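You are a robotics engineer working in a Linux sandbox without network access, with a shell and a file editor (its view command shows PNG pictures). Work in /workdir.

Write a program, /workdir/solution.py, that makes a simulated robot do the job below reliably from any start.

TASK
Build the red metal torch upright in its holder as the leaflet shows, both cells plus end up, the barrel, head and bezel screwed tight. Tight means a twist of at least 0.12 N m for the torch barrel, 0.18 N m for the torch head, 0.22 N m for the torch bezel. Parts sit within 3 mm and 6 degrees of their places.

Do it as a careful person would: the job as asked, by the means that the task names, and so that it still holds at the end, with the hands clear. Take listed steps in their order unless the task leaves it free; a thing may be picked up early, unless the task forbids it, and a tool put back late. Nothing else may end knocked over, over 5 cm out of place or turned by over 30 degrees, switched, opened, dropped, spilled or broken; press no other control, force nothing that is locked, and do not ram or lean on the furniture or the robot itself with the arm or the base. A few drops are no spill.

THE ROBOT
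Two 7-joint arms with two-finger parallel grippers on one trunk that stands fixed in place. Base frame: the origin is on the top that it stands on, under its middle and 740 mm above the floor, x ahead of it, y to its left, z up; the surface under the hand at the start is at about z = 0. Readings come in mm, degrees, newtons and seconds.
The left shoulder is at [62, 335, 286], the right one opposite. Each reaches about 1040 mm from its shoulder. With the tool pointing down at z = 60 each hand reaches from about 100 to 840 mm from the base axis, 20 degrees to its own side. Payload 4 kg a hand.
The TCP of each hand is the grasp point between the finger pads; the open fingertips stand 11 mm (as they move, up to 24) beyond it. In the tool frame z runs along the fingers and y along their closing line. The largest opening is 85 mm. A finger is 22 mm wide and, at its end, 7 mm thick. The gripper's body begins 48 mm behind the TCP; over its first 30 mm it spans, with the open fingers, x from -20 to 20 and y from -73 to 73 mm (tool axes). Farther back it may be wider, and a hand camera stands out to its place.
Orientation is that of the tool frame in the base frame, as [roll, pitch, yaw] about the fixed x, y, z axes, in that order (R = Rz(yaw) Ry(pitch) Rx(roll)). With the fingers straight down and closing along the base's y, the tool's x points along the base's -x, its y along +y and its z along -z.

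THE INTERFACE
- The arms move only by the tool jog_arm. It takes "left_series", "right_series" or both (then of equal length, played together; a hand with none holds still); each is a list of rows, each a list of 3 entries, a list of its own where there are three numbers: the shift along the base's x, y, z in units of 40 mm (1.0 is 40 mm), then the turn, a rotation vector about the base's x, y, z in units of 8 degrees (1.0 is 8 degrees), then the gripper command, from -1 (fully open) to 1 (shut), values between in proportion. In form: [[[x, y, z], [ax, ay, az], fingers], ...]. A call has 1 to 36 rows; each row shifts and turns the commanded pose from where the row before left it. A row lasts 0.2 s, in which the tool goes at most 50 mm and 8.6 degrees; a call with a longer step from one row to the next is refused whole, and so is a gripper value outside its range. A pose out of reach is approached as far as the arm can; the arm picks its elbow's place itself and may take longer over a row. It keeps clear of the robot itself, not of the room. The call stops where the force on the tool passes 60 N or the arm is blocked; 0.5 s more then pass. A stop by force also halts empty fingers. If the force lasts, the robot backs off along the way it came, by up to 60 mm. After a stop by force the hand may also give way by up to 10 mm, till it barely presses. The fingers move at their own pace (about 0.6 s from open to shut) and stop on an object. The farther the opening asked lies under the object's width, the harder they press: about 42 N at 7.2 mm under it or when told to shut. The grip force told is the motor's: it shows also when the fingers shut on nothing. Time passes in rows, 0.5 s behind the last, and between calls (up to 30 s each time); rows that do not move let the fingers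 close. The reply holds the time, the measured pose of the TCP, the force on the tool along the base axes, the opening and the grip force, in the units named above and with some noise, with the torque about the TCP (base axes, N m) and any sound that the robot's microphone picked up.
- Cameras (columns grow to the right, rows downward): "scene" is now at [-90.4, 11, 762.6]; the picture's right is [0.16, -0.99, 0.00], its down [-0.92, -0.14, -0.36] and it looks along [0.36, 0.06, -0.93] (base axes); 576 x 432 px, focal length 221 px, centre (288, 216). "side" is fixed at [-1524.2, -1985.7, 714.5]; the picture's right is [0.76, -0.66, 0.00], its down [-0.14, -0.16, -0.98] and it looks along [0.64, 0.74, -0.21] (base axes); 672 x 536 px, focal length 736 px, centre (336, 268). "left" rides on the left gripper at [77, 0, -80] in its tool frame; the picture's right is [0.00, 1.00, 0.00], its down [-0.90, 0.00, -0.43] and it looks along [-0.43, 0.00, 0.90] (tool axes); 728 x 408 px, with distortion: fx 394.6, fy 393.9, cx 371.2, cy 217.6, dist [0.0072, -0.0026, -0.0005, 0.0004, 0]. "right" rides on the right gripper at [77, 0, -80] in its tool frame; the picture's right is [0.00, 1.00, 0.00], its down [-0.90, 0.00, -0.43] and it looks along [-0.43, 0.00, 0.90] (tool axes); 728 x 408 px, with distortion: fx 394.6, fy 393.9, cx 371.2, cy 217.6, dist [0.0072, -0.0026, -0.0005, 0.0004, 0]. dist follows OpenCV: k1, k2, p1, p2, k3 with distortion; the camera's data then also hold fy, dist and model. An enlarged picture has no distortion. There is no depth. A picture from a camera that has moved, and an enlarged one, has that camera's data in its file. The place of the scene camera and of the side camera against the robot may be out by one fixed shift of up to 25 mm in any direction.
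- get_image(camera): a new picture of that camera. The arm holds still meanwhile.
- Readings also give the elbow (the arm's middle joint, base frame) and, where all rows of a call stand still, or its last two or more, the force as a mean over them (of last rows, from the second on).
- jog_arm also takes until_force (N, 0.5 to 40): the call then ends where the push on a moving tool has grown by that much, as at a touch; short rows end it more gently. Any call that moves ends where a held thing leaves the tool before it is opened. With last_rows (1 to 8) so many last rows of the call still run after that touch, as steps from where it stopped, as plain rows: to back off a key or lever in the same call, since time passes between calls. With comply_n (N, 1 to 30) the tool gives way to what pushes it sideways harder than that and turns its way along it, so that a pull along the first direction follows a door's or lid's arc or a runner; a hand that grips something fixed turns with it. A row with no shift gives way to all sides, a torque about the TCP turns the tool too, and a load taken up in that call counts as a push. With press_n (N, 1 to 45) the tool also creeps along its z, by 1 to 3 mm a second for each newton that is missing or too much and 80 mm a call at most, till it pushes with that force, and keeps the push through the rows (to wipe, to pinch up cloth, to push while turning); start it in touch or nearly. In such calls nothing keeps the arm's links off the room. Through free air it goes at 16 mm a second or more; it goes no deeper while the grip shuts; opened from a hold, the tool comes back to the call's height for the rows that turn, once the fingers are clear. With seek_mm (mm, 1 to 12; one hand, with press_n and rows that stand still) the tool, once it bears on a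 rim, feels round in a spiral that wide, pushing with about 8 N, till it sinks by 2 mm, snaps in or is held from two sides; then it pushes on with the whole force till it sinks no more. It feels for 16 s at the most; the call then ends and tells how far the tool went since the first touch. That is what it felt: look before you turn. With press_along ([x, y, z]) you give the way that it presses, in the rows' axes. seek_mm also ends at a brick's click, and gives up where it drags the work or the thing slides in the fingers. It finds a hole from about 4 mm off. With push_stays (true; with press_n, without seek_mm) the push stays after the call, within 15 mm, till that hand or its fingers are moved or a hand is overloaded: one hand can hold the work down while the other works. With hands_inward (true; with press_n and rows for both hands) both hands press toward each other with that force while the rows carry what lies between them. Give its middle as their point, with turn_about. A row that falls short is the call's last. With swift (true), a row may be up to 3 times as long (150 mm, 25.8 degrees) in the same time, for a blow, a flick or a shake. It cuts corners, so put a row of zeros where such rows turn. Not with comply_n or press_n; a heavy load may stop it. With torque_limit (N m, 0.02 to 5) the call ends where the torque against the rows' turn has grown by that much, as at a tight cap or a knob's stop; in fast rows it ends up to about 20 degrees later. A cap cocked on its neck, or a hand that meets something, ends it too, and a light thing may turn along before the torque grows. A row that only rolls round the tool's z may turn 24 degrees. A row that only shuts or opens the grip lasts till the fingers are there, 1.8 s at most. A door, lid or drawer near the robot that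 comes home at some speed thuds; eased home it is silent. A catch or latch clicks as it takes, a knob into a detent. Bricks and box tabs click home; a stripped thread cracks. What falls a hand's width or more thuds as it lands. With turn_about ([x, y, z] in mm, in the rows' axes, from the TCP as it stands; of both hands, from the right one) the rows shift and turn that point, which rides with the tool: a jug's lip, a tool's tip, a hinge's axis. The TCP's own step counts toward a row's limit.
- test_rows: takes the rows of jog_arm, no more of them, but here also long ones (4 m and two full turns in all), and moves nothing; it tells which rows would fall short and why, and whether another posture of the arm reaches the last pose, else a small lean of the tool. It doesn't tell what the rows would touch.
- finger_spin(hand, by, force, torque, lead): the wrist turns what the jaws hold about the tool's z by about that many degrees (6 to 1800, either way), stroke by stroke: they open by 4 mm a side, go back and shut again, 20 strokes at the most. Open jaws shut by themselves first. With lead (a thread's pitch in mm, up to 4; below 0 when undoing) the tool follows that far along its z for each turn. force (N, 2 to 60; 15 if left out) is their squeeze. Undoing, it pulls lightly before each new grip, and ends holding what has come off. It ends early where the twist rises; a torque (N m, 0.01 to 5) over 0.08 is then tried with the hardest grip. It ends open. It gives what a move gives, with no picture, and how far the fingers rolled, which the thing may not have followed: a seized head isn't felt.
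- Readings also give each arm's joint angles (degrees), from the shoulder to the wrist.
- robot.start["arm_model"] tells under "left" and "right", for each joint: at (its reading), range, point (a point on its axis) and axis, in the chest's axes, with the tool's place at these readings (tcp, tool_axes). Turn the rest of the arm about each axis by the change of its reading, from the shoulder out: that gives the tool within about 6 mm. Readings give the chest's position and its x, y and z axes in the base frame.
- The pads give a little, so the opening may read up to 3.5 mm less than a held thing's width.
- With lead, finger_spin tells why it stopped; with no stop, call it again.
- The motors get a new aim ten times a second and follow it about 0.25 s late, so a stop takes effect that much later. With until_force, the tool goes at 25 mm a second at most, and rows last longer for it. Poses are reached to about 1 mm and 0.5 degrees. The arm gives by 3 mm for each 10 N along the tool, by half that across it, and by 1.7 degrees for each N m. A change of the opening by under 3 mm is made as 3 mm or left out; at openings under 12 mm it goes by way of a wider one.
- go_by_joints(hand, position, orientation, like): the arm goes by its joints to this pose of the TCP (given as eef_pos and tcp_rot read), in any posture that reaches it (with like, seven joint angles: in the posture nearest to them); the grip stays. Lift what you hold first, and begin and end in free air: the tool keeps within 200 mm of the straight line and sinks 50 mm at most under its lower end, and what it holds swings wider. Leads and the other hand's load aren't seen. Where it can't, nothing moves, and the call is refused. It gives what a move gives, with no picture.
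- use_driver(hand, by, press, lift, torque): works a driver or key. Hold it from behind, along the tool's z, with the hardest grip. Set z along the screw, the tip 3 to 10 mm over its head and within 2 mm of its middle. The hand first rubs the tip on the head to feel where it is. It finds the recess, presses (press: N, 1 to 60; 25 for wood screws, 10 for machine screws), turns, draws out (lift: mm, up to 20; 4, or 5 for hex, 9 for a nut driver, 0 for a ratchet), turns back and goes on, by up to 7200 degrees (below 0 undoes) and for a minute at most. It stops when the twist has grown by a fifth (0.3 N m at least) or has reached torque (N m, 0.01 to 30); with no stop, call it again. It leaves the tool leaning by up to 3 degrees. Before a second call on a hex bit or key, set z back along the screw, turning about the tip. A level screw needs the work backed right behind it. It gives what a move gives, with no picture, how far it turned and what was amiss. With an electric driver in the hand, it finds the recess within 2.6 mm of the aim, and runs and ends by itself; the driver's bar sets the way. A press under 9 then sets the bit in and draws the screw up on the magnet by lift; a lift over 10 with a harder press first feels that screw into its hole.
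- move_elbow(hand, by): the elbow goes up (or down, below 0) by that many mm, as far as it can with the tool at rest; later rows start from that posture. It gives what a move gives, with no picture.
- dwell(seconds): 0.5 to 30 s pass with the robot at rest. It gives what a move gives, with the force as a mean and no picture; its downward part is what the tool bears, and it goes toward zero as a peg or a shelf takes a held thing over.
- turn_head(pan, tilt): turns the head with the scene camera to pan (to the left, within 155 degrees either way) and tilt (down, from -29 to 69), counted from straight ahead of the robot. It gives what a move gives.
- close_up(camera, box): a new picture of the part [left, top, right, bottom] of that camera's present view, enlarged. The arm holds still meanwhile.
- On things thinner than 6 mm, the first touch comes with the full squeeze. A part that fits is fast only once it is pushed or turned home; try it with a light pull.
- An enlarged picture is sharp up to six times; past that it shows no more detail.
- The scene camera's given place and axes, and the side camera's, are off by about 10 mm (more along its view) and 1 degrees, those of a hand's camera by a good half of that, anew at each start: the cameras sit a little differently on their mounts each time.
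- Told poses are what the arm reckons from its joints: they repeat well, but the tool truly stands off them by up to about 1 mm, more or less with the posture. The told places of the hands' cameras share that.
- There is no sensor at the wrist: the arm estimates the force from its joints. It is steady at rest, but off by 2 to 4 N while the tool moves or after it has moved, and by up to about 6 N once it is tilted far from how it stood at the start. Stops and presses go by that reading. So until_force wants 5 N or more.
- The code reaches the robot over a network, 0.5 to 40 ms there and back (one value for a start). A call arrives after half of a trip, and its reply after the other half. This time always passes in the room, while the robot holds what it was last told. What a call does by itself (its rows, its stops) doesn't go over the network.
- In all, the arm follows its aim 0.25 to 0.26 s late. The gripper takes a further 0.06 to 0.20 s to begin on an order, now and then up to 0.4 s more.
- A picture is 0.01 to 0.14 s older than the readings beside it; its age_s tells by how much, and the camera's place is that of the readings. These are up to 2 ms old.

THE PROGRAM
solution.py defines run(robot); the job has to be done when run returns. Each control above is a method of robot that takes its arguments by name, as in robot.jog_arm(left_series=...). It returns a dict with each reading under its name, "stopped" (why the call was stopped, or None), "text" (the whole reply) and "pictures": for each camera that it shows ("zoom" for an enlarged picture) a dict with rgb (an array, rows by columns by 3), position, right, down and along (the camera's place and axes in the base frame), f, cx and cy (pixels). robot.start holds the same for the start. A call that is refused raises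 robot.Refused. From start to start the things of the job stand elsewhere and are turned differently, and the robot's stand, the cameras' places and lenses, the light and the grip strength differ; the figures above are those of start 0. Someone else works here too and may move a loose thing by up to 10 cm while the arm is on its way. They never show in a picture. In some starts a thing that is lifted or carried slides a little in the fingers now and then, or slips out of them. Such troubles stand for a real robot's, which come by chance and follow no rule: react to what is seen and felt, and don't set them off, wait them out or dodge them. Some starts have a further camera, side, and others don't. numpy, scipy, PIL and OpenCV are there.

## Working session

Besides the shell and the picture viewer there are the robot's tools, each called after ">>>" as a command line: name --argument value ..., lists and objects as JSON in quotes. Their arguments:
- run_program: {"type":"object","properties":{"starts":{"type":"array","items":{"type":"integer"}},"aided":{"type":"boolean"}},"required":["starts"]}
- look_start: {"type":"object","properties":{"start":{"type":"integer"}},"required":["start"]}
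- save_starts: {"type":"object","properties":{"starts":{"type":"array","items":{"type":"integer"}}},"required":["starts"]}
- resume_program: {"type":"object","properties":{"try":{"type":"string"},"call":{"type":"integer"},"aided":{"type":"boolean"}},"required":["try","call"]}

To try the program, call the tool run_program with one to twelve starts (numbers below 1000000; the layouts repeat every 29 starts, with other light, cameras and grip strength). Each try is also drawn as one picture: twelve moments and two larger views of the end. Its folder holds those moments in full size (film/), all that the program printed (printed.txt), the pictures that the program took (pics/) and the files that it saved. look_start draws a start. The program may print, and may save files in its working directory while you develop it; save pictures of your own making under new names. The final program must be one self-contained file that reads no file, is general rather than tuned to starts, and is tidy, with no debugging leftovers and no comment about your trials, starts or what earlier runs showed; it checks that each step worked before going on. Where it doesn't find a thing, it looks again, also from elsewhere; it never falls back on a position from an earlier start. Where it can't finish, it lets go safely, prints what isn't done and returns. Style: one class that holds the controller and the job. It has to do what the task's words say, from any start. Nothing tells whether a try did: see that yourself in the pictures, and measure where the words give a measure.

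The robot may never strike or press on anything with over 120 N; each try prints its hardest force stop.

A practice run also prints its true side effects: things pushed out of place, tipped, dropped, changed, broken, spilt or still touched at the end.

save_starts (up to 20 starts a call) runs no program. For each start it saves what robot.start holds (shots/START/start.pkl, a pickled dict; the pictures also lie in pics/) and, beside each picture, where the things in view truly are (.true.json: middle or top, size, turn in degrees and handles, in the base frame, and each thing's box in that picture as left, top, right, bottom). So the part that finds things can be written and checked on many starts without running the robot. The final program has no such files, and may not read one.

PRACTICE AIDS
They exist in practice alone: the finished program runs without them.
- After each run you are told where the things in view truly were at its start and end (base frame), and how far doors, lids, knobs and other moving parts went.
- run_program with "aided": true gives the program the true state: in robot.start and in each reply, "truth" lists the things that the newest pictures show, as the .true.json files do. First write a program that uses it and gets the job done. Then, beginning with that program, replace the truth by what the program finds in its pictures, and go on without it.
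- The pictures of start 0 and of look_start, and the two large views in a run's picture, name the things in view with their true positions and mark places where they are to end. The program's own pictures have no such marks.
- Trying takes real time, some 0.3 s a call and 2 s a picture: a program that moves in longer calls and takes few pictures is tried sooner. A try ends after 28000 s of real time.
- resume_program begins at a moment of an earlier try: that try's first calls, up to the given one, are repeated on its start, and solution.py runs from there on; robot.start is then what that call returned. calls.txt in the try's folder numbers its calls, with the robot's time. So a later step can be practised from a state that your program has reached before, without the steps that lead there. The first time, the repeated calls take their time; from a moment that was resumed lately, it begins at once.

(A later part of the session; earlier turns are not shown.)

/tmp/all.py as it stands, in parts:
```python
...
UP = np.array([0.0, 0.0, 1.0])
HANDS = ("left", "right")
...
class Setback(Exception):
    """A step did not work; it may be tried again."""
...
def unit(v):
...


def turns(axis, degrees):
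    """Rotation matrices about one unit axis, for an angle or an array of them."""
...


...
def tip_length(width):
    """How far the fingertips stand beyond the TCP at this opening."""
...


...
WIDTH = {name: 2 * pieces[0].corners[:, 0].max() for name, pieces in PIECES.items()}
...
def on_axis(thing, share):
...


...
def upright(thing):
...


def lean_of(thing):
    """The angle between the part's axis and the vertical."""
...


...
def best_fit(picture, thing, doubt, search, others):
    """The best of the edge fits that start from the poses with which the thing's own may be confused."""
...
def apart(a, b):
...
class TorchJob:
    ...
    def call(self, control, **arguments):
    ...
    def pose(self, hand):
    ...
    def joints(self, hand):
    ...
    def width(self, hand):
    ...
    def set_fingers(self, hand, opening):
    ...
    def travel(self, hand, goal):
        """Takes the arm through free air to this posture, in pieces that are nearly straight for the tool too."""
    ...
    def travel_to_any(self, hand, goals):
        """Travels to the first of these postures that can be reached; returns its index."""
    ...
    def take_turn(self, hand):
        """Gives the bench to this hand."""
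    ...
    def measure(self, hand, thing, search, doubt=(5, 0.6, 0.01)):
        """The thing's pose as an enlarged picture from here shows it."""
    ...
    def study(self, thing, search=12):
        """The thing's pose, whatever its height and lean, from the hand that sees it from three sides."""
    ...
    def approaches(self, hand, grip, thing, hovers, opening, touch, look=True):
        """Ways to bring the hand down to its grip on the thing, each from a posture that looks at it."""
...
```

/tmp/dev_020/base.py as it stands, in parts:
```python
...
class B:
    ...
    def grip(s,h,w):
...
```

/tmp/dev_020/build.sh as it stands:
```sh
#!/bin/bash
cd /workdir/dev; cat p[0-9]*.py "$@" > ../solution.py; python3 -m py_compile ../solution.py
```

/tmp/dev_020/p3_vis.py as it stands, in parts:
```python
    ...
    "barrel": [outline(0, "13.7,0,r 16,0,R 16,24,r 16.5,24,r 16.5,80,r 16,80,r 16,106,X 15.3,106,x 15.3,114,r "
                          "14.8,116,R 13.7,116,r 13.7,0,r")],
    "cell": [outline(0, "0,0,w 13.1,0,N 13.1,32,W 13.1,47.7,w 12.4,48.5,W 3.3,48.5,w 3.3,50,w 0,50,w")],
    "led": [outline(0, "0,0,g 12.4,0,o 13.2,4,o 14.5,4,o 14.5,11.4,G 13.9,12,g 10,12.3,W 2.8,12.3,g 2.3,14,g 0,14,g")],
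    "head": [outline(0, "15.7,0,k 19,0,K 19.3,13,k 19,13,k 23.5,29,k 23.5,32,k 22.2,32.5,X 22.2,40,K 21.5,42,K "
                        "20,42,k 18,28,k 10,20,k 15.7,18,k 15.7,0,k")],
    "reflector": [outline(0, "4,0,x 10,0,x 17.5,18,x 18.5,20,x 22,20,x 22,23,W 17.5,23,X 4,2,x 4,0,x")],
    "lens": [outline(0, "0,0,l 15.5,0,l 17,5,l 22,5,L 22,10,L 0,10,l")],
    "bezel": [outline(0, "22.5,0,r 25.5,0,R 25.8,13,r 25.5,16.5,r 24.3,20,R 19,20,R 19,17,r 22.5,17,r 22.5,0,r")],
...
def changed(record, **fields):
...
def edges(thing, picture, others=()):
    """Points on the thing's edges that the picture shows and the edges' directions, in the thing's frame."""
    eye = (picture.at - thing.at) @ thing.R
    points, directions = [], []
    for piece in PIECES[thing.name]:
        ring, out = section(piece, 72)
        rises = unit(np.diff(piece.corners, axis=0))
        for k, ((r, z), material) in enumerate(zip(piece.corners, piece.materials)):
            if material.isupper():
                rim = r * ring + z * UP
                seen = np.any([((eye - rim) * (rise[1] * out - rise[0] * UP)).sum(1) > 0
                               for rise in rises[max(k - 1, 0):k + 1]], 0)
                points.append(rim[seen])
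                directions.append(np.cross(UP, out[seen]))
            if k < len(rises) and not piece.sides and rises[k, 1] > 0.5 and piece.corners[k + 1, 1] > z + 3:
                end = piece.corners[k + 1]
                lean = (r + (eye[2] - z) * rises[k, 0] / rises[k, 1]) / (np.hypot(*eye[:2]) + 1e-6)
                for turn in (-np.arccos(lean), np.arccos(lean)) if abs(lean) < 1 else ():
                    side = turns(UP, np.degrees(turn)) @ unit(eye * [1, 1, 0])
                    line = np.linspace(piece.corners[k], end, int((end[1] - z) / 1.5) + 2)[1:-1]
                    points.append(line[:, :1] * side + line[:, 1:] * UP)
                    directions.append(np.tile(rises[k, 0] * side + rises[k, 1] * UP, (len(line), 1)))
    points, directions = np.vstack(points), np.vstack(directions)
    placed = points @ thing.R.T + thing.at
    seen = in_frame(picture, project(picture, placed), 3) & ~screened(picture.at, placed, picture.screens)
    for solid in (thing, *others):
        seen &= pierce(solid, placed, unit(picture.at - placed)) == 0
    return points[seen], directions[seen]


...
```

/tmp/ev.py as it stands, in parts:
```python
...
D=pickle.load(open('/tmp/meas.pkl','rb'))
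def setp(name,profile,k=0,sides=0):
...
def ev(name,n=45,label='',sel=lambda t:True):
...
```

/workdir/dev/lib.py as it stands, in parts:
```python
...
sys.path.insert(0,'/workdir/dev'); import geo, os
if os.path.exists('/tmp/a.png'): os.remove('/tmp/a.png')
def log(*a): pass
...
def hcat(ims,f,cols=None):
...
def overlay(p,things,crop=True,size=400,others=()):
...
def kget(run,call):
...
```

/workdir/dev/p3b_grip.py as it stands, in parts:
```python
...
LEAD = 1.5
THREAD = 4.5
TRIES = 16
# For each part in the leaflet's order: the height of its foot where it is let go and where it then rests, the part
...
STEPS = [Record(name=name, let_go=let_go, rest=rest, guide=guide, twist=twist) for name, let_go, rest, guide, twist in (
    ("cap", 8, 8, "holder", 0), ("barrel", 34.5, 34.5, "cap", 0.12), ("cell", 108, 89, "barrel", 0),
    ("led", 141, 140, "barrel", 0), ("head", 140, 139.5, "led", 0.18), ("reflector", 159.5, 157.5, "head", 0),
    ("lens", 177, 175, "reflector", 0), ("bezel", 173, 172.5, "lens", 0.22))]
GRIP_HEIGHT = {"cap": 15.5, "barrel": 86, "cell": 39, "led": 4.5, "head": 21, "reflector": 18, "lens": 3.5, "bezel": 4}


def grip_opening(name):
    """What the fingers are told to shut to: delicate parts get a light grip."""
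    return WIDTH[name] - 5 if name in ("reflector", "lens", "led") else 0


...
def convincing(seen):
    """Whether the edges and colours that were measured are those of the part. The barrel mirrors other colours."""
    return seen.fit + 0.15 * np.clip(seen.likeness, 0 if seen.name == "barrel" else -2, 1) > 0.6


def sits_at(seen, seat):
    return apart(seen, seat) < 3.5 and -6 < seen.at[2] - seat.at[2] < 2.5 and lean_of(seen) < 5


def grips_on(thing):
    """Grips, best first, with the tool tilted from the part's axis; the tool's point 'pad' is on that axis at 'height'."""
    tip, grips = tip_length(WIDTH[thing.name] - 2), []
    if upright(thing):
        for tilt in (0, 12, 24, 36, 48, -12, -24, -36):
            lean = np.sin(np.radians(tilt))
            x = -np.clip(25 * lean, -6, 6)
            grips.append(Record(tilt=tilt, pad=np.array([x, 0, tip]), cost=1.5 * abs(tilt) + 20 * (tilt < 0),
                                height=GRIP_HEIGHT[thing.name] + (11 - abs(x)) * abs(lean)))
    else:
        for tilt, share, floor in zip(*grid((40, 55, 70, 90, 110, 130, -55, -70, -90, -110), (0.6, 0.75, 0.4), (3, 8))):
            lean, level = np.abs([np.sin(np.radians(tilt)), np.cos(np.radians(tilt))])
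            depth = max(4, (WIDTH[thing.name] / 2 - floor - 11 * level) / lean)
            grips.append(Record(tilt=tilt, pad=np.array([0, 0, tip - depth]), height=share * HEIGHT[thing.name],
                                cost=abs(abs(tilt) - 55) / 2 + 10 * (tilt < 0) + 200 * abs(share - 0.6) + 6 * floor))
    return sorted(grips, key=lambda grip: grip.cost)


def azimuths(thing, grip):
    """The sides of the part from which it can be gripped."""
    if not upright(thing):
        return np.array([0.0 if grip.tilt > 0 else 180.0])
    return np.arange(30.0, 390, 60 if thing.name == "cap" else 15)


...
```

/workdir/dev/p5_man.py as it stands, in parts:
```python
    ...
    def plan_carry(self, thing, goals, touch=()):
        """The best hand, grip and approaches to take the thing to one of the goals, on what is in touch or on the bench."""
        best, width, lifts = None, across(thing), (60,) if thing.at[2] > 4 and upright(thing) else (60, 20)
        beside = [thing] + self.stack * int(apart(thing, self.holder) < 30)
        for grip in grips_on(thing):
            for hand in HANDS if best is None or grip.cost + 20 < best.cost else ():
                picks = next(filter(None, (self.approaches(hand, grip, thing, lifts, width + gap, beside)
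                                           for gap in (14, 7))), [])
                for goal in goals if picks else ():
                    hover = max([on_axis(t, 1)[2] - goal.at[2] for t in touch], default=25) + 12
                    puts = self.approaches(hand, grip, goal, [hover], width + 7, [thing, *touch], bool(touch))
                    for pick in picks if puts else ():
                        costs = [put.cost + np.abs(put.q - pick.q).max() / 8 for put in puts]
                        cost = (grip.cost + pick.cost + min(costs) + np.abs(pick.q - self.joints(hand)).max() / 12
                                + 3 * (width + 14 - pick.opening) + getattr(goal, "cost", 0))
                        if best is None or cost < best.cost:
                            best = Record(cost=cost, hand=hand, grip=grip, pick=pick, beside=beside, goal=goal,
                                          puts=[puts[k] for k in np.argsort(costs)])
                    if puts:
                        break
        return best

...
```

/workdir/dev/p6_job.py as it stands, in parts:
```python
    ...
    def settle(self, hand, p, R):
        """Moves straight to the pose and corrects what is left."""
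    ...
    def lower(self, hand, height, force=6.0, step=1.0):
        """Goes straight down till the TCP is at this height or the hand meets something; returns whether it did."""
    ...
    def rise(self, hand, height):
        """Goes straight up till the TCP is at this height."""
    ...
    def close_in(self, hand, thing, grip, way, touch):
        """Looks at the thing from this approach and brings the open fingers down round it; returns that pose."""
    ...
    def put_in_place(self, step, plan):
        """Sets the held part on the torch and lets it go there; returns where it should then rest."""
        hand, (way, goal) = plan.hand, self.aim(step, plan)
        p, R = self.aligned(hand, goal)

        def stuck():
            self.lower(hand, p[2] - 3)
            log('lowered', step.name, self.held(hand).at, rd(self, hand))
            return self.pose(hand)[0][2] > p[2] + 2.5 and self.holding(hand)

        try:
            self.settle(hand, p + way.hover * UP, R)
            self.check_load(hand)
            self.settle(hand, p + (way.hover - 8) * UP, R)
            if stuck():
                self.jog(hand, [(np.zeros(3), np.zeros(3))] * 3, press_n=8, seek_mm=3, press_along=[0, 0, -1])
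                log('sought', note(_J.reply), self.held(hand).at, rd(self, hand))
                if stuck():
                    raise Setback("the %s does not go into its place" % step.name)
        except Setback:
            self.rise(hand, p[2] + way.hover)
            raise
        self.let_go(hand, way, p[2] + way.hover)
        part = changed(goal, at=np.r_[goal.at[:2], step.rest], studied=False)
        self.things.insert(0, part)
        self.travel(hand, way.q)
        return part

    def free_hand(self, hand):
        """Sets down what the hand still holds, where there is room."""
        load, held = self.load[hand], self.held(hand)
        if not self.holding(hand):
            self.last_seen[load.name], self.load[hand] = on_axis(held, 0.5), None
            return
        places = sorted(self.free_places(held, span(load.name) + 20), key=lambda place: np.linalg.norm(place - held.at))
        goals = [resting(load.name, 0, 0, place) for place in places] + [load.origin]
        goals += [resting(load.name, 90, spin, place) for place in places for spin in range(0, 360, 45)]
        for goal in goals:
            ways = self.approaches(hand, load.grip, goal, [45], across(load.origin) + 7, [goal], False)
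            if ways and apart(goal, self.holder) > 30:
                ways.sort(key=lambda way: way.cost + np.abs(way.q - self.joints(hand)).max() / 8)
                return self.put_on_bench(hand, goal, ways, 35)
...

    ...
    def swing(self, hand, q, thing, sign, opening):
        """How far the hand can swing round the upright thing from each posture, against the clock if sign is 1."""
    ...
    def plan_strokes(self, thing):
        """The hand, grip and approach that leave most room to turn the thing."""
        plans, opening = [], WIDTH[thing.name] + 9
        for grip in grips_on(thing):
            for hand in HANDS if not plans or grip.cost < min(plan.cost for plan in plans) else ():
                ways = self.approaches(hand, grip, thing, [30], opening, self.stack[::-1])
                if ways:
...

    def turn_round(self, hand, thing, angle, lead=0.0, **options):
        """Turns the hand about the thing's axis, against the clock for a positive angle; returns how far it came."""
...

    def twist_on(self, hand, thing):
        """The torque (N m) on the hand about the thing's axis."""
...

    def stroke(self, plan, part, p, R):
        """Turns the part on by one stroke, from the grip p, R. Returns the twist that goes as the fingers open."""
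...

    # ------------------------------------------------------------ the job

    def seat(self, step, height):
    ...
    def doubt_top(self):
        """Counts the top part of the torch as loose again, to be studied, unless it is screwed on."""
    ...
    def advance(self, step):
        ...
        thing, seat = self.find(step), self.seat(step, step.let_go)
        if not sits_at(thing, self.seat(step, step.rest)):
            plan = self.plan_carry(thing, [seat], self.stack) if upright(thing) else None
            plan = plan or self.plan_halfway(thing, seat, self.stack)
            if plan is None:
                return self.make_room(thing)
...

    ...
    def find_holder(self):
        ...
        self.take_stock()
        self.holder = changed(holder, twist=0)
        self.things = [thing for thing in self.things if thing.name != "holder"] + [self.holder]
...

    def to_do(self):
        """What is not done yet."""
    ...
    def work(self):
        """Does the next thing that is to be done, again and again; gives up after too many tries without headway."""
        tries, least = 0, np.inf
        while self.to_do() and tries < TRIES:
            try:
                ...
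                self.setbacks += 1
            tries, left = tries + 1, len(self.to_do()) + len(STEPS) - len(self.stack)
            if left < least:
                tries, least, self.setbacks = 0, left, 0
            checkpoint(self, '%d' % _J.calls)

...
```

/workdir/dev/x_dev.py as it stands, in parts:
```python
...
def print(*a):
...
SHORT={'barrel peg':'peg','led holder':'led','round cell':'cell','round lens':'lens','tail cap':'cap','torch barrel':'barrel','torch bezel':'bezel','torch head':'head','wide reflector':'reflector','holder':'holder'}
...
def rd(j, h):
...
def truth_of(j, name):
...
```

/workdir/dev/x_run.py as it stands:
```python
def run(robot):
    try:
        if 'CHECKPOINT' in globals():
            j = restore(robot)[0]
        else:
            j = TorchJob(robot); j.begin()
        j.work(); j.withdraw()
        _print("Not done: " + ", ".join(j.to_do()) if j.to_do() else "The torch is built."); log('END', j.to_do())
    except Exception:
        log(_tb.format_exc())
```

```bash
cd /workdir; cat > /tmp/e3.py <<'E'
exec(open('/tmp/ev.py').read())
setp('barrel',"13.7,0,r 16,0,R 16,24,r 16.5,24,r 16.5,80,r 16,80,r 16,106,X 15.3,106,x 15.3,114,r 14.5,116,R 13.7,116,R 13.7,0,r")
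HOLD={0:(175,-20),1:(125,-20),2:(175,-20),3:(175,-20),8:(175,380),12:(175,380),14:(175,-330),15:(175,30),17:(175,580),21:(125,20),23:(175,-330),26:(175,380),27:(175,280)}
ims=[]
for p,t,tag,s,c in D['barrel']:
    if t.at[2]<20: continue
    a=best_fit(p,t,(5,0.6,0.01),3,tag); h=np.array(HOLD[int(s.lstrip('t'))%29])
    held=[o.name for o in tag if o.at[2]>120]
    print(s,c,t.at[2],'old',t.at[:2]-h,'new',a.at[:2]-h,'%.2f'%a.fit,held, 'dist %.0f'%np.linalg.norm(p.at-on_axis(t,1)))
    if held and (held[0]=='led' or len(ims)<0):
        im=overlay(p,[a],size=380,others=tag); cv2.putText(im,'%s@%d'%(s,c),(3,30),0,.5,(255,255,0)); ims.append(im)
hcat(ims[:8],'/tmp/a.png',4)
E
python3 /tmp/e3.py; grep -h calibrated runs/021_start{41,32,30,52,56}/log.txt
```

```text
t0 241 34.5 old [-0.95 -0.32] new [-1.01 -0.84] 0.95 [] dist 112
t0 245 34.5 old [-0.41 -0.33] new [-0.23 -0.24] 0.83 [] dist 127
t0 250 34.5 old [0.49 0.34] new [-0.15 -0.43] 0.85 [] dist 131
t0 379 30.0 old [-1.05  0.77] new [-1.09  0.81] 0.81 ['cell'] dist 171
t0 413 30.0 old [-0.8   1.56] new [-0.32  1.38] 0.69 ['cell'] dist 184
t0 452 30.0 old [-0.14 -0.99] new [-0.24 -0.91] 0.86 ['led'] dist 143
30 237 34.5 old [-0.38  0.17] new [-0.38  0.1 ] 0.82 [] dist 108
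30 241 34.5 old [-0.46  0.05] new [-0.3  -0.08] 0.74 [] dist 122
30 246 34.5 old [-1.63  0.4 ] new [-0.91  0.13] 0.68 [] dist 128
30 626 30.0 old [-0.23  0.05] new [-0.21 -0.07] 0.71 [] dist 126
30 651 30.0 old [1.2  0.76] new [1.11 0.84] 0.81 ['cell'] dist 176
30 684 30.0 old [1.01 0.85] new [0.83 0.9 ] 0.76 ['cell'] dist 177
30 722 30.0 old [-1.17 -0.13] new [-0.85 -0.18] 0.69 ['led'] dist 139
31 166 34.5 old [-0.72  0.87] new [-1.04  0.85] 0.96 [] dist 107
31 170 34.5 old [-0.94  0.9 ] new [-1.24  0.89] 0.92 [] dist 120
31 175 34.5 old [-1.73  0.5 ] new [-1.18  0.49] 0.85 [] dist 129
32 130 30.0 old [-1.87 -0.78] new [-1.47 -1.73] 0.78 [] dist 104
32 134 34.5 old [-1.5  -0.23] new [-1.54 -0.13] 0.91 [] dist 114
32 139 34.5 old [-2.24  0.71] new [-1.64  0.1 ] 0.84 [] dist 121
37 215 34.5 old [-0.66 -0.74] new [-0.17 -0.99] 0.78 [] dist 129
37 219 34.5 old [ 0.01 -0.75] new [ 0.2  -0.55] 0.74 [] dist 152
37 224 34.5 old [-0.95 -1.19] new [-0.8  -0.87] 0.69 [] dist 133
41 240 34.5 old [0.43 0.14] new [0.89 1.04] 0.72 [] dist 138
41 244 34.5 old [0.87 0.59] new [1.09 0.58] 0.77 [] dist 161
41 249 34.5 old [0.74 0.84] new [0.14 0.9 ] 0.76 [] dist 142
43 302 30.0 old [-2.24  1.21] new [-1.4   1.43] 0.66 [] dist 147
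43 306 34.5 old [-0.57  2.08] new [-0.73  1.93] 0.56 [] dist 157
43 311 34.5 old [-0.9   1.52] new [-0.83  1.34] 0.72 [] dist 136
43 663 30.0 old [-0.42  1.09] new [-1.08  1.73] 0.66 [] dist 161
43 684 30.0 old [-0.77  2.54] new [-0.84  2.49] 0.59 ['cell'] dist 210
43 720 30.0 old [-0.84  2.58] new [-0.88  2.55] 0.61 ['cell'] dist 210
43 755 30.0 old [-0.82  2.4 ] new [-0.8   2.32] 0.62 ['cell'] dist 210
43 790 30.0 old [0.41 1.09] new [0.7  1.29] 0.83 ['led'] dist 163
44 203 34.5 old [-0.31  0.85] new [-0.32  0.83] 0.77 [] dist 112
44 207 34.5 old [-0.52  0.88] new [-0.41  0.78] 0.75 [] dist 125
44 211 34.5 old [0.15 0.62] new [-0.4   0.95] 0.65 [] dist 134
46 199 34.5 old [0.44 0.27] new [0.41 0.19] 0.74 [] dist 112
46 203 34.5 old [ 0.44 -0.07] new [ 0.35 -0.03] 0.78 [] dist 125
46 208 34.5 old [0.37 0.28] new [0.71 0.06] 0.70 [] dist 133
46 310 30.0 old [ 0.89 -0.21] new [ 0.66 -0.25] 0.78 [] dist 130
46 346 30.0 old [ 0.63 -0.41] new [ 0.45 -0.29] 0.74 ['cell'] dist 178
46 472 30.0 old [ 0.95 -0.3 ] new [ 0.64 -0.28] 0.69 ['cell'] dist 177
46 505 30.0 old [0.5  0.08] new [ 0.87 -0.53] 0.72 ['led'] dist 177
50 279 34.5 old [-0.13 -0.66] new [-0.27 -0.55] 0.74 [] dist 108
50 283 34.5 old [-0.35 -0.39] new [-0.17 -0.75] 0.69 [] dist 122
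50 288 34.5 old [-1.21 -1.11] new [-0.52 -1.12] 0.76 [] dist 128
52 278 34.5 old [0.52 1.49] new [0.4  1.56] 0.88 [] dist 140
52 282 34.5 old [0.47 1.35] new [0.29 1.42] 0.80 [] dist 154
52 287 34.5 old [-0.37  1.63] new [-0.4   1.63] 0.74 [] dist 133
52 458 30.0 old [0.22 1.13] new [0.09 1.24] 0.89 [] dist 157
52 479 30.0 old [0.35 1.29] new [0.29 1.39] 0.88 ['cell'] dist 206
52 539 30.0 old [0.14 1.09] new [0.14 1.11] 0.83 ['cell'] dist 206
52 572 30.0 old [-0.11  1.29] new [-0.11  1.27] 0.91 ['cell'] dist 206
52 606 30.0 old [-0.15  1.01] new [-0.11  1.04] 0.85 ['led'] dist 170
55 180 30.0 old [-0.53 -0.89] new [-0.25 -0.57] 0.65 [] dist 134
55 193 34.5 old [-0.28 -0.08] new [-0.11  0.08] 0.85 [] dist 154
55 198 34.5 old [ 0.44 -0.95] new [-0.36 -0.26] 0.61 [] dist 133
56 187 34.5 old [-0.51  0.3 ] new [-0.49  0.27] 0.76 [] dist 138
56 191 34.5 old [-0.37  0.32] new [-0.13  0.24] 0.77 [] dist 162
56 196 34.5 old [0.55 0.84] new [-0.06  0.98] 0.57 [] dist 140
56 391 30.0 old [-1.76  0.15] new [-1.77  0.16] 0.53 ['cell'] dist 164
56 448 30.0 old [-0.94 -0.39] new [-0.67  0.66] 0.73 ['cell'] dist 203
56 487 30.0 old [1.43 0.34] new [1.41 0.49] 0.84 ['led'] dist 168
[51 123] calibrated right [0.43 3.36 0.97 0.64 0.19 0.45] [175.5  378.43   0.  ]
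[69 183] calibrated left [-3.02 -0.45 -5.15  0.04 -0.25  0.17] [175.15 380.66   0.  ]
[44 103] calibrated right [4.04 1.12 9.01 0.3  0.36 0.36] [173.88 -20.2    0.  ]
[59 156] calibrated left [ 6.42 -2.04 -1.2   0.21 -0.1  -0.01] [175.86 -19.21   0.  ]
[47 109] calibrated right [ 0.59  1.97 -1.44  0.04  0.04  0.2 ] [126.39 -19.3    0.  ]
[66 167] calibrated left [ 7.23  3.42  1.16 -0.41 -1.02 -0.12] [124.72 -20.17   0.  ]
[50 118] calibrated right [ 0.86  0.01  3.59  0.09 -0.31 -0.12] [ 175.42 -328.99    0.  ]
[70 179] calibrated left [-5.88  2.05 10.36  0.37 -0.61 -0.02] [ 175.2  -330.47    0.  ]
[53 114] calibrated right [ 5.49  1.44  6.2  -0.31 -0.04  0.44] [177.01 279.69   0.  ]
[69 175] calibrated left [-1.62  3.09 -4.62 -0.23 -0.04  0.15] [174.49 280.37   0.  ]
```

View /tmp/a.png

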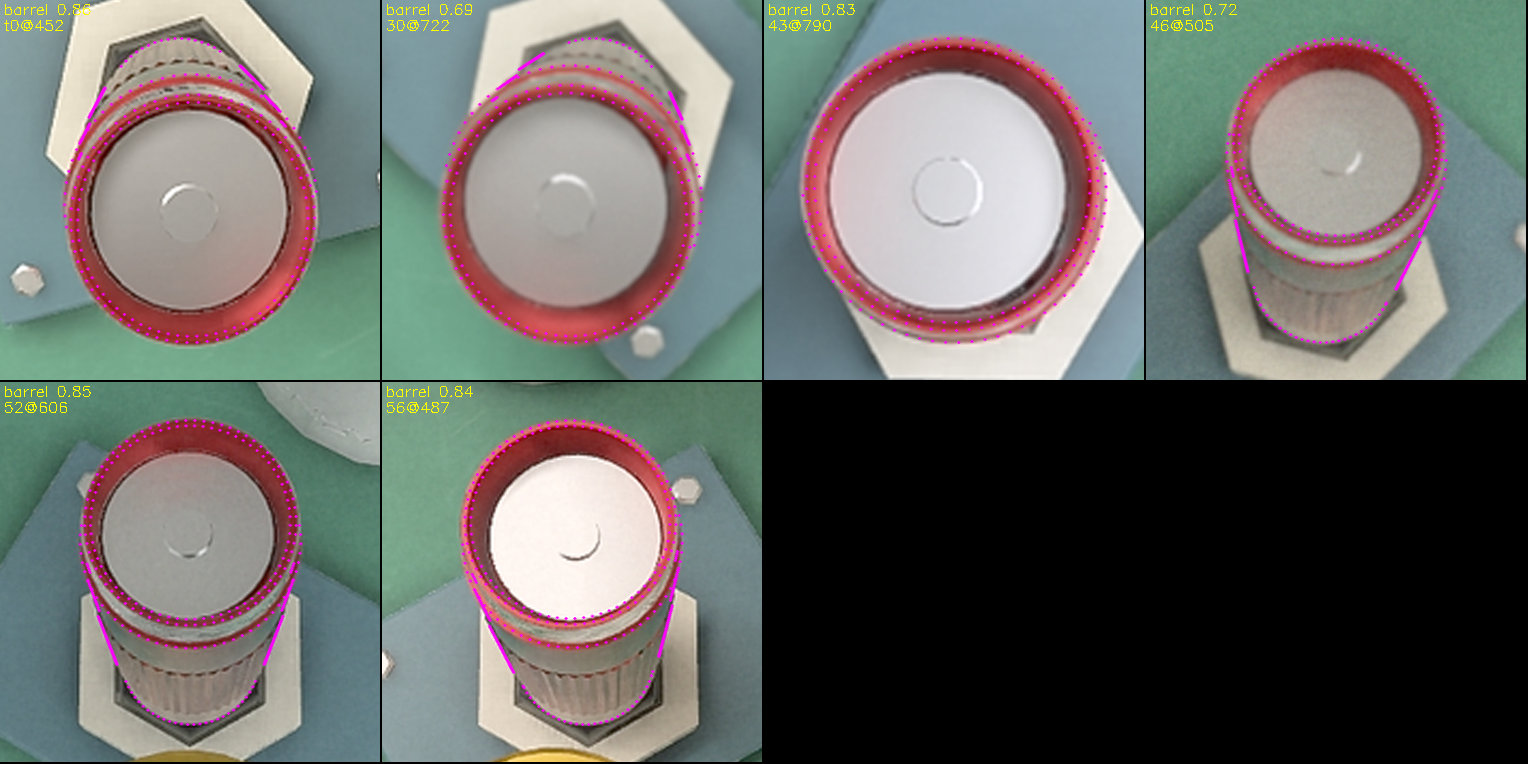

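```bash
cd /workdir; cat > /tmp/e4.py <<'E'
exec(open('/workdir/dev/lib.py').read())
import re
HOLD={0:(175,-20),1:(125,-20),2:(175,-20),3:(175,-20),8:(175,380),12:(175,380),14:(175,-330),15:(175,30),17:(175,580),21:(125,20),23:(175,-330),26:(175,380),27:(175,280)}
rows=[]
for d in sorted(glob.glob('/workdir/runs/021_*')):
    s=int(d[-2:]); h=np.array(HOLD[s%29]); run=d.split('/')[-1]
    L=open(d+'/log.txt').read().split('\n'); first=None; name=None
    for i,l in enumerate(L):
        if 'get tight' in l or 'no room left' in l: break
        m=re.match(r'\[(\d+) \d+\]\s+(\S+) ?(\S*)',l)
        if not m: continue
        c,w,a=int(m.group(1)),m.group(2),m.group(3)
        if w=='plan': name,hand,tilt=l.split()[3:6]; first=None; guide=None
        if w=='in' and a=='hand' and first is None: first=np.array(re.search(r'hand \[(.*?)\]',l).group(1).split(),float); ff=float(l.split('fit')[1].split()[0])
        if w=='measure' and first is not None: guide=c
        if w=='lowered' and guide and a in('cap','barrel','cell','led','head','reflector','lens','bezel'):
            p,t,tag=kget(run,guide); e=np.r_[t.at[:2]-h,0]; y=p.axes[:,0]; x=np.cross(UP,y)
            print(s,name,hand,tilt,'guide err x %.1f y %.1f'%(e@x,e@y),' in hand',first,ff,'sought' if 'sought' in L[i+2] else ''); rows.append((e@x,e@y,*first)); guide=None
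r=np.array(rows); print(r.std(0), np.corrcoef(r.T).round(2), (r[:,1]-r[:,3]).std())
E
python3 /tmp/e4.py
```

```text
30 cap right 24 guide err x -1.0 y 1.3  in hand [-0.82  0.57  1.51] 0.85 
30 barrel left 0 guide err x -0.1 y 0.7  in hand [ 0.53 -0.7   0.88] 0.85 
30 cell right 0 guide err x -1.0 y 1.1  in hand [-1.05  0.62  3.01] 0.68 
30 cell right 0 guide err x -0.7 y 1.1  in hand [-0.96  0.42  2.44] 0.77 
30 led left 0 guide err x 0.8 y 0.7  in hand [ 0.46 -0.1  -0.87] 0.92 
30 head left 0 guide err x 0.7 y 0.3  in hand [-1.77  0.02  2.5 ] 0.66 
31 cap right 0 guide err x -1.1 y -0.2  in hand [-0.98  0.59  1.48] 0.81 
31 barrel left 0 guide err x 1.3 y 1.0  in hand [ 1.04 -0.17  0.76] 0.78 
32 cap left 0 guide err x -1.1 y 0.2  in hand [-1.68 -0.6   2.71] 0.8 
32 barrel right 0 guide err x 0.9 y -0.8  in hand [ 1.1  -0.62  1.41] 0.75 
37 cap left 24 guide err x 1.0 y -0.5  in hand [-1.29  0.63  2.16] 0.82 
37 barrel left 24 guide err x 1.0 y -0.6  in hand [ 0.12 -0.7   0.25] 0.8 
41 cap left 24 guide err x -0.7 y 0.4  in hand [-1.35 -0.16  1.84] 0.82 
41 barrel left 24 guide err x 0.6 y 1.2  in hand [-0.44 -0.34  1.6 ] 0.78 
43 cap left 24 guide err x -0.2 y -0.3  in hand [-1.15 -0.68  1.51] 0.84 
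43 barrel right 36 guide err x 1.0 y 2.1  in hand [ 1.8  -0.97  1.53] 0.84 
43 cell right 36 guide err x 1.3 y 2.3  in hand [-1.56 -1.29  0.98] 0.93 
43 cell right 36 guide err x 1.4 y 2.1  in hand [ 0.1  -0.38 -0.65] 0.97 
43 led right 24 guide err x 0.7 y 0.9  in hand [-0.11 -0.8  -0.69] 0.95 
43 head right 36 guide err x 1.5 y 0.7  in hand [-1.45 -0.37 -0.  ] 0.84 
43 reflector right 36 guide err x 1.8 y 1.0  in hand [-2.15 -0.32  1.2 ] 0.92 
43 lens left 36 guide err x 1.5 y -0.9  in hand [-1.4  -0.39  0.9 ] 0.89 
43 bezel left 36 guide err x 0.4 y -0.5  in hand [ 0.31 -0.73 -0.07] 0.81 
44 cap right 0 guide err x 0.1 y -0.8  in hand [-1.98 -0.32  2.17] 0.75 
44 barrel right 0 guide err x 1.0 y -0.3  in hand [-0.65 -0.16 -0.81] 0.76 
46 cap left 24 guide err x -0.3 y 0.4  in hand [-0.85  0.25  0.84] 0.79 
46 barrel left 0 guide err x 0.1 y -0.2  in hand [-1.64 -0.16  1.94] 0.81 
46 cell left 0 guide err x 0.6 y -0.1  in hand [-0.37 -0.19  1.78] 0.76 
46 cell left 0 guide err x 0.9 y 0.1  in hand [-1.68 -0.08  2.27] 0.66 
46 led left 36 guide err x 0.6 y -0.4  in hand [ 0.65 -0.68 -0.87] 0.97 
46 head left 0 guide err x -0.2 y -0.8  in hand [-1.23 -0.23 -0.09] 0.57 
50 cap right 24 guide err x -0.5 y 1.0  in hand [-0.8   0.94  1.82] 0.84 
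50 barrel left 0 guide err x 0.0 y 0.0  in hand [ 0.7  -0.68 -0.23] 0.81 
52 cap right 36 guide err x 0.2 y 1.2  in hand [-0.51  1.09  0.99] 0.86 
52 barrel right 36 guide err x 0.2 y 1.6  in hand [-2.26 -0.19  1.16] 0.89 
52 cell right 36 guide err x 0.4 y 1.3  in hand [-0.03 -0.71 -1.26] 0.92 sought
52 cell right 36 guide err x -0.9 y 0.7  in hand [-0.42  0.51  0.75] 0.98 
52 cell right 36 guide err x -0.8 y 1.0  in hand [ 1.47  0.87 -1.45] 0.89 
52 led right 36 guide err x -0.3 y 0.9  in hand [0.41 0.1  0.74] 0.78 
52 head right 36 guide err x -0.1 y 1.2  in hand [0.14 0.76 0.57] 0.99 
55 cap left 24 guide err x 0.4 y 0.1  in hand [-1.72  0.    1.22] 0.81 
55 barrel left 24 guide err x 0.2 y 0.2  in hand [-1.36 -0.31  2.91] 0.84 
56 cap left 36 guide err x 0.8 y 0.0  in hand [-0.81  0.84  1.19] 0.82 
56 barrel left 24 guide err x 0.5 y 0.2  in hand [-1.1   0.64  1.24] 0.86 
56 cell left -36 guide err x -1.5 y -1.0  in hand [ 0.9  -0.29  1.06] 0.8 
56 cell left 24 guide err x -0.4 y -0.9  in hand [0.66 0.02 0.31] 0.91 
56 led right 36 guide err x -1.2 y 1.0  in hand [ 0.39 -0.43 -1.46] 0.94 
56 head left 24 guide err x -0.1 y 0.7  in hand [-1.26  0.68  0.29] 0.96 
[0.82 0.83 1.01 0.57 1.15] [[ 1.    0.06 -0.09 -0.36 -0.13]
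 [ 0.06  1.    0.07  0.05 -0.1 ]
 [-0.09  0.07  1.   -0.15 -0.52]
 [-0.36  0.05 -0.15  1.    0.2 ]
 [-0.13 -0.1  -0.52  0.2   1.  ]] 0.9818773304023835
```

```bash
cd /workdir/dev; python3 - <<'E'
import re
s=open('p3_vis.py').read()
s=s.replace('''"14.8,116,R 13.7,116,r 13.7,0,r")],''','''"14.5,116,R 13.7,116,R 13.7,0,r")],''')
s=s.replace('''"0,0,g 12.4,0,o 13.2,4,o 14.5,4,o 14.5,11.4,G 13.9,12,g 10,12.3,W 2.8,12.3,g 2.3,14,g 0,14,g")],''','''"0,0,g 12.6,0,o 13.3,1,o 13.3,6,o 14.6,6,o 14.6,11.4,G 13.9,12,g 10.1,12.3,W 2.8,12.3,g "
                       "2.3,14,g 0,14,g")],''')
s=s.replace('''23.5,32,k 22.2,32.5,X 22.2,40,K 21.5,42,K "
                        "20,42,k 18,28''','''23.5,32,k 22.2,32.5,x 22.1,40,K 21.4,42,K "
                        "19.9,42,K 18,28''')
s=s.replace('18.5,20,x 22,20,x 22,23,W 17.5,23,X','18.5,20,x 21.65,20,x 21.65,23,W 17.4,23,X')
s=s.replace('17,5,l 22,5,L 22,10,L','17,5,l 21.7,5,L 21.7,10,L')
open('p3_vis.py','w').write(s)
E
cat > /tmp/e5.py <<'E'
exec(open('/tmp/ev.py').read())
def posneg(name,n=40,label=''):
    rng=np.random.default_rng(1); P=[];N=[]
    S=D[name]
    for p,t,tag,s,c in S[::max(1,len(S)//n)]:
        g=changed(t,at=t.at+np.r_[rng.uniform(-1.5,1.5,2),0]); P.append(best_fit(p,g,(5,0.6,0.01),3,tag).fit)
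        a=rng.uniform(0,7); g=changed(t,at=t.at+rng.uniform(8,16)*np.r_[np.cos(a),np.sin(a),0]); f=best_fit(p,g,(5,0.6,0.01),3,tag)
        if apart(f,t)>3: N.append(f.fit)
    print('%-10s %-8s pos'%(name,label),np.percentile(P,[0,10,50]),'neg',np.percentile(N,[50,90,100]),flush=True)
if __name__=='__main__':
  for n in ('barrel','cell','head','led','bezel','reflector','lens','cap','barrel_lying'): posneg(n,label=sys.argv[1])
E
cd ..; python3 /tmp/e5.py plain; cd dev; python3 - <<'E'
s=open('p3_vis.py').read()
s=s.replace('''                    line = np.linspace(piece.corners[k], end, int((end[1] - z) / 1.5) + 2)[1:-1]
''','''                    length = (end[1] - z) * np.hypot(*unit(eye - z * UP)[:2])
                    line = np.linspace(piece.corners[k], end, int(length / 1.5) + 3)[1:-1]
''')
open('p3_vis.py','w').write(s)
E
cd ..; python3 /tmp/e5.py short
```

```text
barrel     plain    pos [0.49 0.59 0.7 ] neg [0.24 0.37 0.48]
cell       plain    pos [0.7  0.76 0.84] neg [0.11 0.26 0.59]
head       plain    pos [0.69 0.77 0.91] neg [0.18 0.32 0.44]
led        plain    pos [0.94 0.99 1.  ] neg [0.16 0.27 0.34]
bezel      plain    pos [0.71 0.82 0.92] neg [0.2  0.25 0.29]
reflector  plain    pos [0.72 0.8  0.99] neg [0.26 0.29 0.32]
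lens       plain    pos [0.91 0.93 0.97] neg [0.21 0.3  0.31]
cap        plain    pos [0.79 0.84 0.93] neg [0.24 0.32 0.34]
barrel_lying plain    pos [0.56 0.68 0.85] neg [0.34 0.56 0.72]
barrel     short    pos [0.53 0.56 0.67] neg [0.21 0.31 0.43]
cell       short    pos [0.7  0.73 0.81] neg [0.12 0.26 0.51]
head       short    pos [0.7  0.76 0.93] neg [0.18 0.32 0.44]
led        short    pos [0.93 0.99 1.  ] neg [0.16 0.28 0.34]
bezel      short    pos [0.74 0.82 0.93] neg [0.19 0.26 0.28]
reflector  short    pos [0.72 0.8  0.99] neg [0.26 0.29 0.32]
lens       short    pos [0.92 0.93 0.96] neg [0.21 0.29 0.31]
cap        short    pos [0.78 0.84 0.94] neg [0.25 0.31 0.34]
barrel_lying short    pos [0.55 0.64 0.85] neg [0.35 0.54 0.69]
```

```bash
cd /workdir/dev; mkdir -p /tmp/dev_021 && cp *.py /tmp/dev_021/; python3 - <<'E'
def sub(f,a,b):
    s=open(f).read(); assert s.count(a)==1,(f,a,s.count(a)); open(f,'w').write(s.replace(a,b))
f='p3b_grip.py'
sub(f,'''THREAD = 4.5
''','''THREAD = 1080.0
''')
sub(f,'''"lens": 3.5, "bezel": 4}
''','''"lens": 3.5, "bezel": 4}
TURN_HEIGHT = {"barrel": 98, "head": 30.5, "bezel": 13}
TILT_COST = {tilt: 1.5 * abs(tilt) + 20 * (tilt < 0) for tilt in (0, 12, 24, -12, 36, -24, 48, -36)}
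''')
sub(f,'''("reflector", "lens", "led")''','''("reflector", "lens")''')
sub(f,'''    """Whether the edges and colours that were measured are those of the part. The barrel mirrors other colours."""
    return seen.fit + 0.15 * np.clip(seen.likeness, 0 if seen.name == "barrel" else -2, 1) > 0.6
''','''    """Whether the edges and colours that were measured are those of the part. A standing barrel mirrors the mat."""
    if seen.name == "barrel" and upright(seen):
        return seen.fit > 0.48
    return seen.fit + 0.15 * np.clip(seen.likeness, -2, 1) > 0.6
''')
sub(f,'''    return apart(seen, seat) < 3.5 and -6 < seen.at[2] - seat.at[2] < 2.5 and lean_of(seen) < 5
''','''    return apart(seen, seat) < 4 and -6 < seen.at[2] - seat.at[2] < 2.5 and lean_of(seen) < (3 if seen.name == "led" else 5)
''')
sub(f,'''        for tilt in (0, 12, 24, 36, 48, -12, -24, -36):
''','''        for tilt, cost in TILT_COST.items():
''')
sub(f,'''cost=1.5 * abs(tilt) + 20 * (tilt < 0),
''','''cost=cost,
''')
sub(f,'''def azimuths(thing, grip):''','''def turning_grips(name):
    """Grips for screwing, best first, with the part's widest band in the middle of the pads."""
    pad = np.array([0, 0, tip_length(WIDTH[name] - 2) - 12])
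    return [Record(tilt=tilt, pad=pad, height=TURN_HEIGHT[name], cost=cost) for tilt, cost in TILT_COST.items()]


def azimuths(thing, grip):''')
f='p6_job.py'
sub(f,'''                    raise Setback("the %s does not go into its place" % step.name)
''','''                    raise Setback("the %s does not go into its place" % step.name)
            if step.name == "led":
                self.lower(hand, p[2] - 7, 12)
                log('pressed', self.held(hand).at, rd(self, hand))
''')
sub(f,'''    def free_hand(self, hand):''','''    def press_level(self, part):
        """Presses the high side of a part that is wedged askew in the torch, with an edge of the shut fingertips."""
        spot = changed(part, at=on_axis(part, 0.85) - 10 * unit(part.R[:, 2] * [1, 1, 0]), R=np.eye(3))
        for tilt, hand in ((tilt, hand) for tilt in (24, 12, 36, -24, 48) for hand in sorted(HANDS, key=self.parked)):
            edge = Record(tilt=tilt, pad=np.array([-11 * np.sign(tilt), 0, tip_length(0)]), height=0)
            ways = sorted(self.approaches(hand, edge, spot, [20], 0, self.stack + [part], False),
                          key=lambda way: way.cost + np.abs(way.q - self.joints(hand)).max() / 8)
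            if ways:
                self.take_turn(hand)
                self.set_fingers(hand, 0)
                way = ways[self.travel_to_any(hand, [way.q for way in ways])]
                self.settle(hand, way.low + 10 * UP, way.R)
                self.lower(hand, way.low[2] - 10, 12)
                log('levelled', rd(self, hand), way.low, truth_of(self, part.name))
                self.rise(hand, way.low[2] + 35)
                part.studied = False
                return self.set_fingers(hand, 60)
        raise Setback("no hand has room to press the %s level" % part.name)

    def free_hand(self, hand):''')
sub(f,'''        for grip in grips_on(thing):
            for hand in HANDS if not plans''','''        for grip in turning_grips(thing.name):
            for hand in HANDS if not plans''')
s=open(f).read()
a=s.index('    def twist_on('); b=s.index('    # ------------------------------------------------------------ the job')
s=s[:a]+'''    def stroke(self, plan, part, offset, R):
        """Turns the part on by one stroke, gripped as at this offset and turn; returns whether the twist ended it.

        Near the thread's end the strokes are short, so that the pads don't slide far on a part that is tight."""
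        hand, opening = plan.hand, plan.way.opening
        back, ahead = (self.swing(hand, self.joints(hand)[None], part, sign, opening)[0] for sign in (1, -1))
        if back + ahead < 20:
            raise Setback("the arm has no room left to turn the %s" % part.name)
        angle = min(back + ahead, np.clip(THREAD - 10 - part.turned, 40, 120))
        self.turn_round(hand, part, min(back, max(angle - min(ahead, 120 if part.turned else 60), 0)))
        frames = turns(UP, np.arange(360)) @ R
        turn = frames[np.argmax((frames * self.pose(hand)[1]).sum((1, 2)))] @ R.T
        self.settle(hand, part.at + turn @ offset, turn @ R)
        self.set_fingers(hand, 0)
        shut = rd(self, hand)  # dev
        if abs(self.width(hand) - WIDTH[part.name]) > 3.2:
            raise Setback("the %s does not sit in the fingers as it should" % part.name)
        before = min(part.turned, THREAD)
        limit = part.twist + (0.2 if part.turned + angle > THREAD else 0.3)
        part.turned -= self.turn_round(hand, part, -angle, LEAD, torque_limit=limit)
        part.at = part.at - (min(part.turned, THREAD) - before) * LEAD / 360 * UP
        stiff = "torque" in (self.state["stopped"] or "")
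        held = rd(self, hand), self.state['stopped']  # dev
        self.set_fingers(hand, opening)
        log('stroke', back, angle, part.turned, stiff, shut[-14:], held, stack_truth(self))
        return stiff

    def screw(self, part):
        """Turns the part down its thread till a twist well over what makes it tight has twice stopped the hand."""
        plan = self.plan_strokes(part)
        log('strokes', plan.hand, plan.grip.tilt, plan.room, plan.cost)
        try:
            p, R = self.close_in(plan.hand, part, plan.grip, plan.way, self.stack)
        except Setback:
            self.doubt_top()
            raise
        offset, ends, limit = p - part.at, [], max(part.turned, THREAD) + 240
        try:
            while sum(ends[-3:]) < (2 if part.turned > THREAD + 15 else 3):
                if part.turned > limit:
                    raise Setback("the %s does not get tight" % part.name)
                ends.append(self.stroke(plan, part, offset, R))
        finally:
            self.set_fingers(plan.hand, plan.way.opening)
            self.rise(plan.hand, p[2] + plan.way.hover)
        self.travel(plan.hand, plan.way.q)
        rest = next(step.rest for step in STEPS if step.name == part.name)
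        home = self.seat(part, rest - THREAD * LEAD / 360)
        seen = self.measure(plan.hand, part, 1.5, (1, 3, 3))
        log('home?', seen.at - home.at, lean_of(seen))
        if not (convincing(seen) and sits_at(seen, home)):
            seen = self.study(part, 6)
            if not (convincing(seen) and sits_at(seen, home)):
                raise Setback("the %s is tight but not seen down in its place" % part.name)
        part.at, part.twist = home.at, 0

'''+s[b:]
open(f,'w').write(s)
sub(f,'''        if not sits_at(thing, self.seat(step, step.rest)):
''','''        if not sits_at(thing, self.seat(step, step.rest)):
            if step.name == "led" and apart(thing, seat) < 4 and abs(thing.at[2] - seat.at[2]) < 3.5 and upright(thing):
                return self.press_level(thing)
''')
sub(f,'''        tries, least = 0, np.inf
''','''        tries, best = 0, -1
''')
sub(f,'''            tries, left = tries + 1, len(self.to_do()) + len(STEPS) - len(self.stack)
            if left < least:
                tries, least, self.setbacks = 0, left, 0
''','''            tries, headway = tries + 1, sum(1 + (not part.twist) + min(part.turned / THREAD, 1) for part in self.stack)
            if headway > best:
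                tries, best, self.setbacks = 0, headway, 0
''')
sub(f,"changed(holder, twist=0)","changed(holder, twist=0, turned=0)")
open('x_dev.py','a').write('''def stack_truth(j):
    if 'truth' not in j.robot.start or j.stack[-1].turned < 940: return ''
    j.call('get_image', camera='scene')
    return [(SHORT[t['name']], t['foot_top_z'][0], t['yaw'], t['tilt']) for t in _J.truth if SHORT.get(t['name']) in ('cap', 'barrel', 'head', 'bezel') and t['foot_top_z'][0] > 5]
''')
E
grep -n "THREAD" p*.py; ./build.sh x_dev.py x_run.py
```

```text
p3b_grip.py:7:THREAD = 1080.0
p6_job.py:261:        angle = min(back + ahead, np.clip(THREAD - 10 - part.turned, 40, 120))
p6_job.py:270:        before = min(part.turned, THREAD)
p6_job.py:271:        limit = part.twist + (0.2 if part.turned + angle > THREAD else 0.3)
p6_job.py:273:        part.at = part.at - (min(part.turned, THREAD) - before) * LEAD / 360 * UP
p6_job.py:289:        offset, ends, limit = p - part.at, [], max(part.turned, THREAD) + 240
p6_job.py:291:            while sum(ends[-3:]) < (2 if part.turned > THREAD + 15 else 3):
p6_job.py:300:        home = self.seat(part, rest - THREAD * LEAD / 360)
p6_job.py:401:            tries, headway = tries + 1, sum(1 + (not part.twist) + min(part.turned / THREAD, 1) for part in self.stack)
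```

```bash
cd /workdir/runs; grep -h -B1 "in place? cell" 02[01]_*/log.txt | grep -v "^--" | cut -c1-200 | paste - - | sed 's/in place? cell \[[^]]*\]//' | cut -c1-220; echo; for n in reflector lens bezel head; do grep -h "measure $n\|study $n" 02[01]_*/log.txt | awk '{print $(NF-2), $NF}' | grep -v "[(),]" | sort -n | uniq | head -12 | tr '\n' ';'; echo $n; done
```

```text
[392 660]    measure cell [-0.79 -1.84 -0.32] lean 0.4 fit 0.52 like -1.20	[393 660]  [([-28.0, 225.0], 0.0, -154.0, 0), ([176.0, -20.0], 39.0, -170.0, 0)]
[426 702]    measure cell [ 1.35 -0.88 -0.07] lean 0.4 fit 1.00 like 2.01	[427 702]  [([175.0, -20.0], 89.0, 177.0, 0), ([176.0, -20.0], 39.0, -170.0, 0)]
[664 889]    measure cell [-0.23  0.12 -0.51] lean 0.7 fit 0.77 like -1.16	[665 889]  [([125.0, -19.0], 39.0, -60.0, 0), ([240.0, 251.0], 0.0, 19.0, 0)]
[696 927]    measure cell [ 1.5  -0.85 -0.47] lean 1.2 fit 0.96 like 1.52	[697 927]  [([125.0, -19.0], 39.0, -60.0, 0), ([125.0, -21.0], 89.0, 50.0, 0)]
[407 652]    measure cell [ 0.72  1.75 -2.49] lean 1.5 fit 0.66 like -1.06	[408 652]  [([175.0, -20.0], 39.0, 54.0, 0), ([250.0, 229.0], 0.0, 103.0, 0)]
[440 692]    measure cell [-3.17  0.73 -0.52] lean 3.1 fit 0.94 like 1.68	[441 692]  [([175.0, -20.0], 39.0, 54.0, 0), ([176.0, -20.0], 89.0, 75.0, 0)]
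[622 959]    measure cell [-0.84 -2.07  3.91] lean 0.5 fit 0.78 like -1.16	[623 959]  [([117.0, 660.0], 0.0, -104.0, 0), ([175.0, 381.0], 39.0, -153.0, 0)]
[663 1019]    measure cell [-0.52 -0.18 -0.54] lean 0.2 fit 1.00 like 2.01	[664 1019]  [([175.0, 380.0], 89.0, 176.0, 0)]
[698 1056]    measure cell [ 1.55 -0.69 -2.98] lean 0.5 fit 0.54 like -1.17	[699 1056]  [([277.0, -527.0], 0.0, 107.0, 0), ([176.0, -330.0], 39.0, -46.0, 0)]
[769 1142]    measure cell [-1.31 -0.31 -0.37] lean 0.5 fit 1.00 like 1.72	[770 1142]  [([175.0, -330.0], 89.0, -133.0, 0), ([176.0, -330.0], 39.0, -46.0, 0)]
[359 599]    measure cell [ 1.1  -0.07 -0.45] lean 1.3 fit 0.67 like -1.17	[360 599]  [([175.0, 581.0], 39.0, -138.0, 0), ([153.0, 723.0], -4.0, 18.0, 90)]
[485 837]    measure cell [-1.51 -1.98 -0.86] lean 2.3 fit 0.98 like 1.75	[486 837]  [([175.0, 581.0], 39.0, -138.0, 0), ([176.0, 579.0], 89.0, -134.0, 0)]
[552 911]    measure cell [ 0.82 -0.33 -0.4 ] lean 0.8 fit 0.61 like -1.20	[553 911]  [([264.0, -464.0], 0.0, -91.0, 0), ([175.0, -330.0], 39.0, 12.0, 0)]
[586 954]    measure cell [ 0.58 -1.37 -0.68] lean 1.2 fit 0.99 like 1.62	[587 954]  [([175.0, -330.0], 89.0, -102.0, 1), ([175.0, -330.0], 39.0, 12.0, 1)]
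[404 670]    measure cell [-0.54  0.11  0.61] lean 0.7 fit 0.14 like -1.14	[405 670]  [([174.0, 280.0], 39.0, -3.0, 0), ([349.0, 438.0], 0.0, 176.0, 0)]
[461 758]    measure cell [0.06 1.5  0.34] lean 0.8 fit 0.99 like 1.88	[462 758]  [([174.0, 280.0], 39.0, -3.0, 0), ([175.0, 281.0], 89.0, 137.0, 0)]

0.81 2.05;0.96 2.10;0.97 1.15;0.98 1.34;0.98 1.59;0.98 1.89;0.98 1.97;0.99 1.90;0.99 1.91;0.99 1.96;0.99 1.99;1.00 1.83;reflector
0.61 0.87;0.80 2.05;0.91 2.11;0.92 1.37;0.94 1.42;0.95 2.12;0.97 1.02;0.97 2.11;0.97 2.12;1.00 0.87;1.00 0.94;1.00 2.12;lens
0.15 -0.63;0.18 -0.51;0.18 -0.86;0.18 -0.96;0.19 -0.50;0.20 -0.61;0.21 -0.94;0.23 -0.85;0.23 -0.93;0.24 -0.87;0.25 -0.85;0.27 -0.63;bezel
0.19 -0.62;0.20 -0.59;0.20 -0.61;0.20 -0.65;0.21 -0.56;0.21 -0.63;0.21 -0.66;0.22 -0.53;0.23 -0.63;0.25 -0.33;0.28 -0.36;0.32 -0.40;head
```

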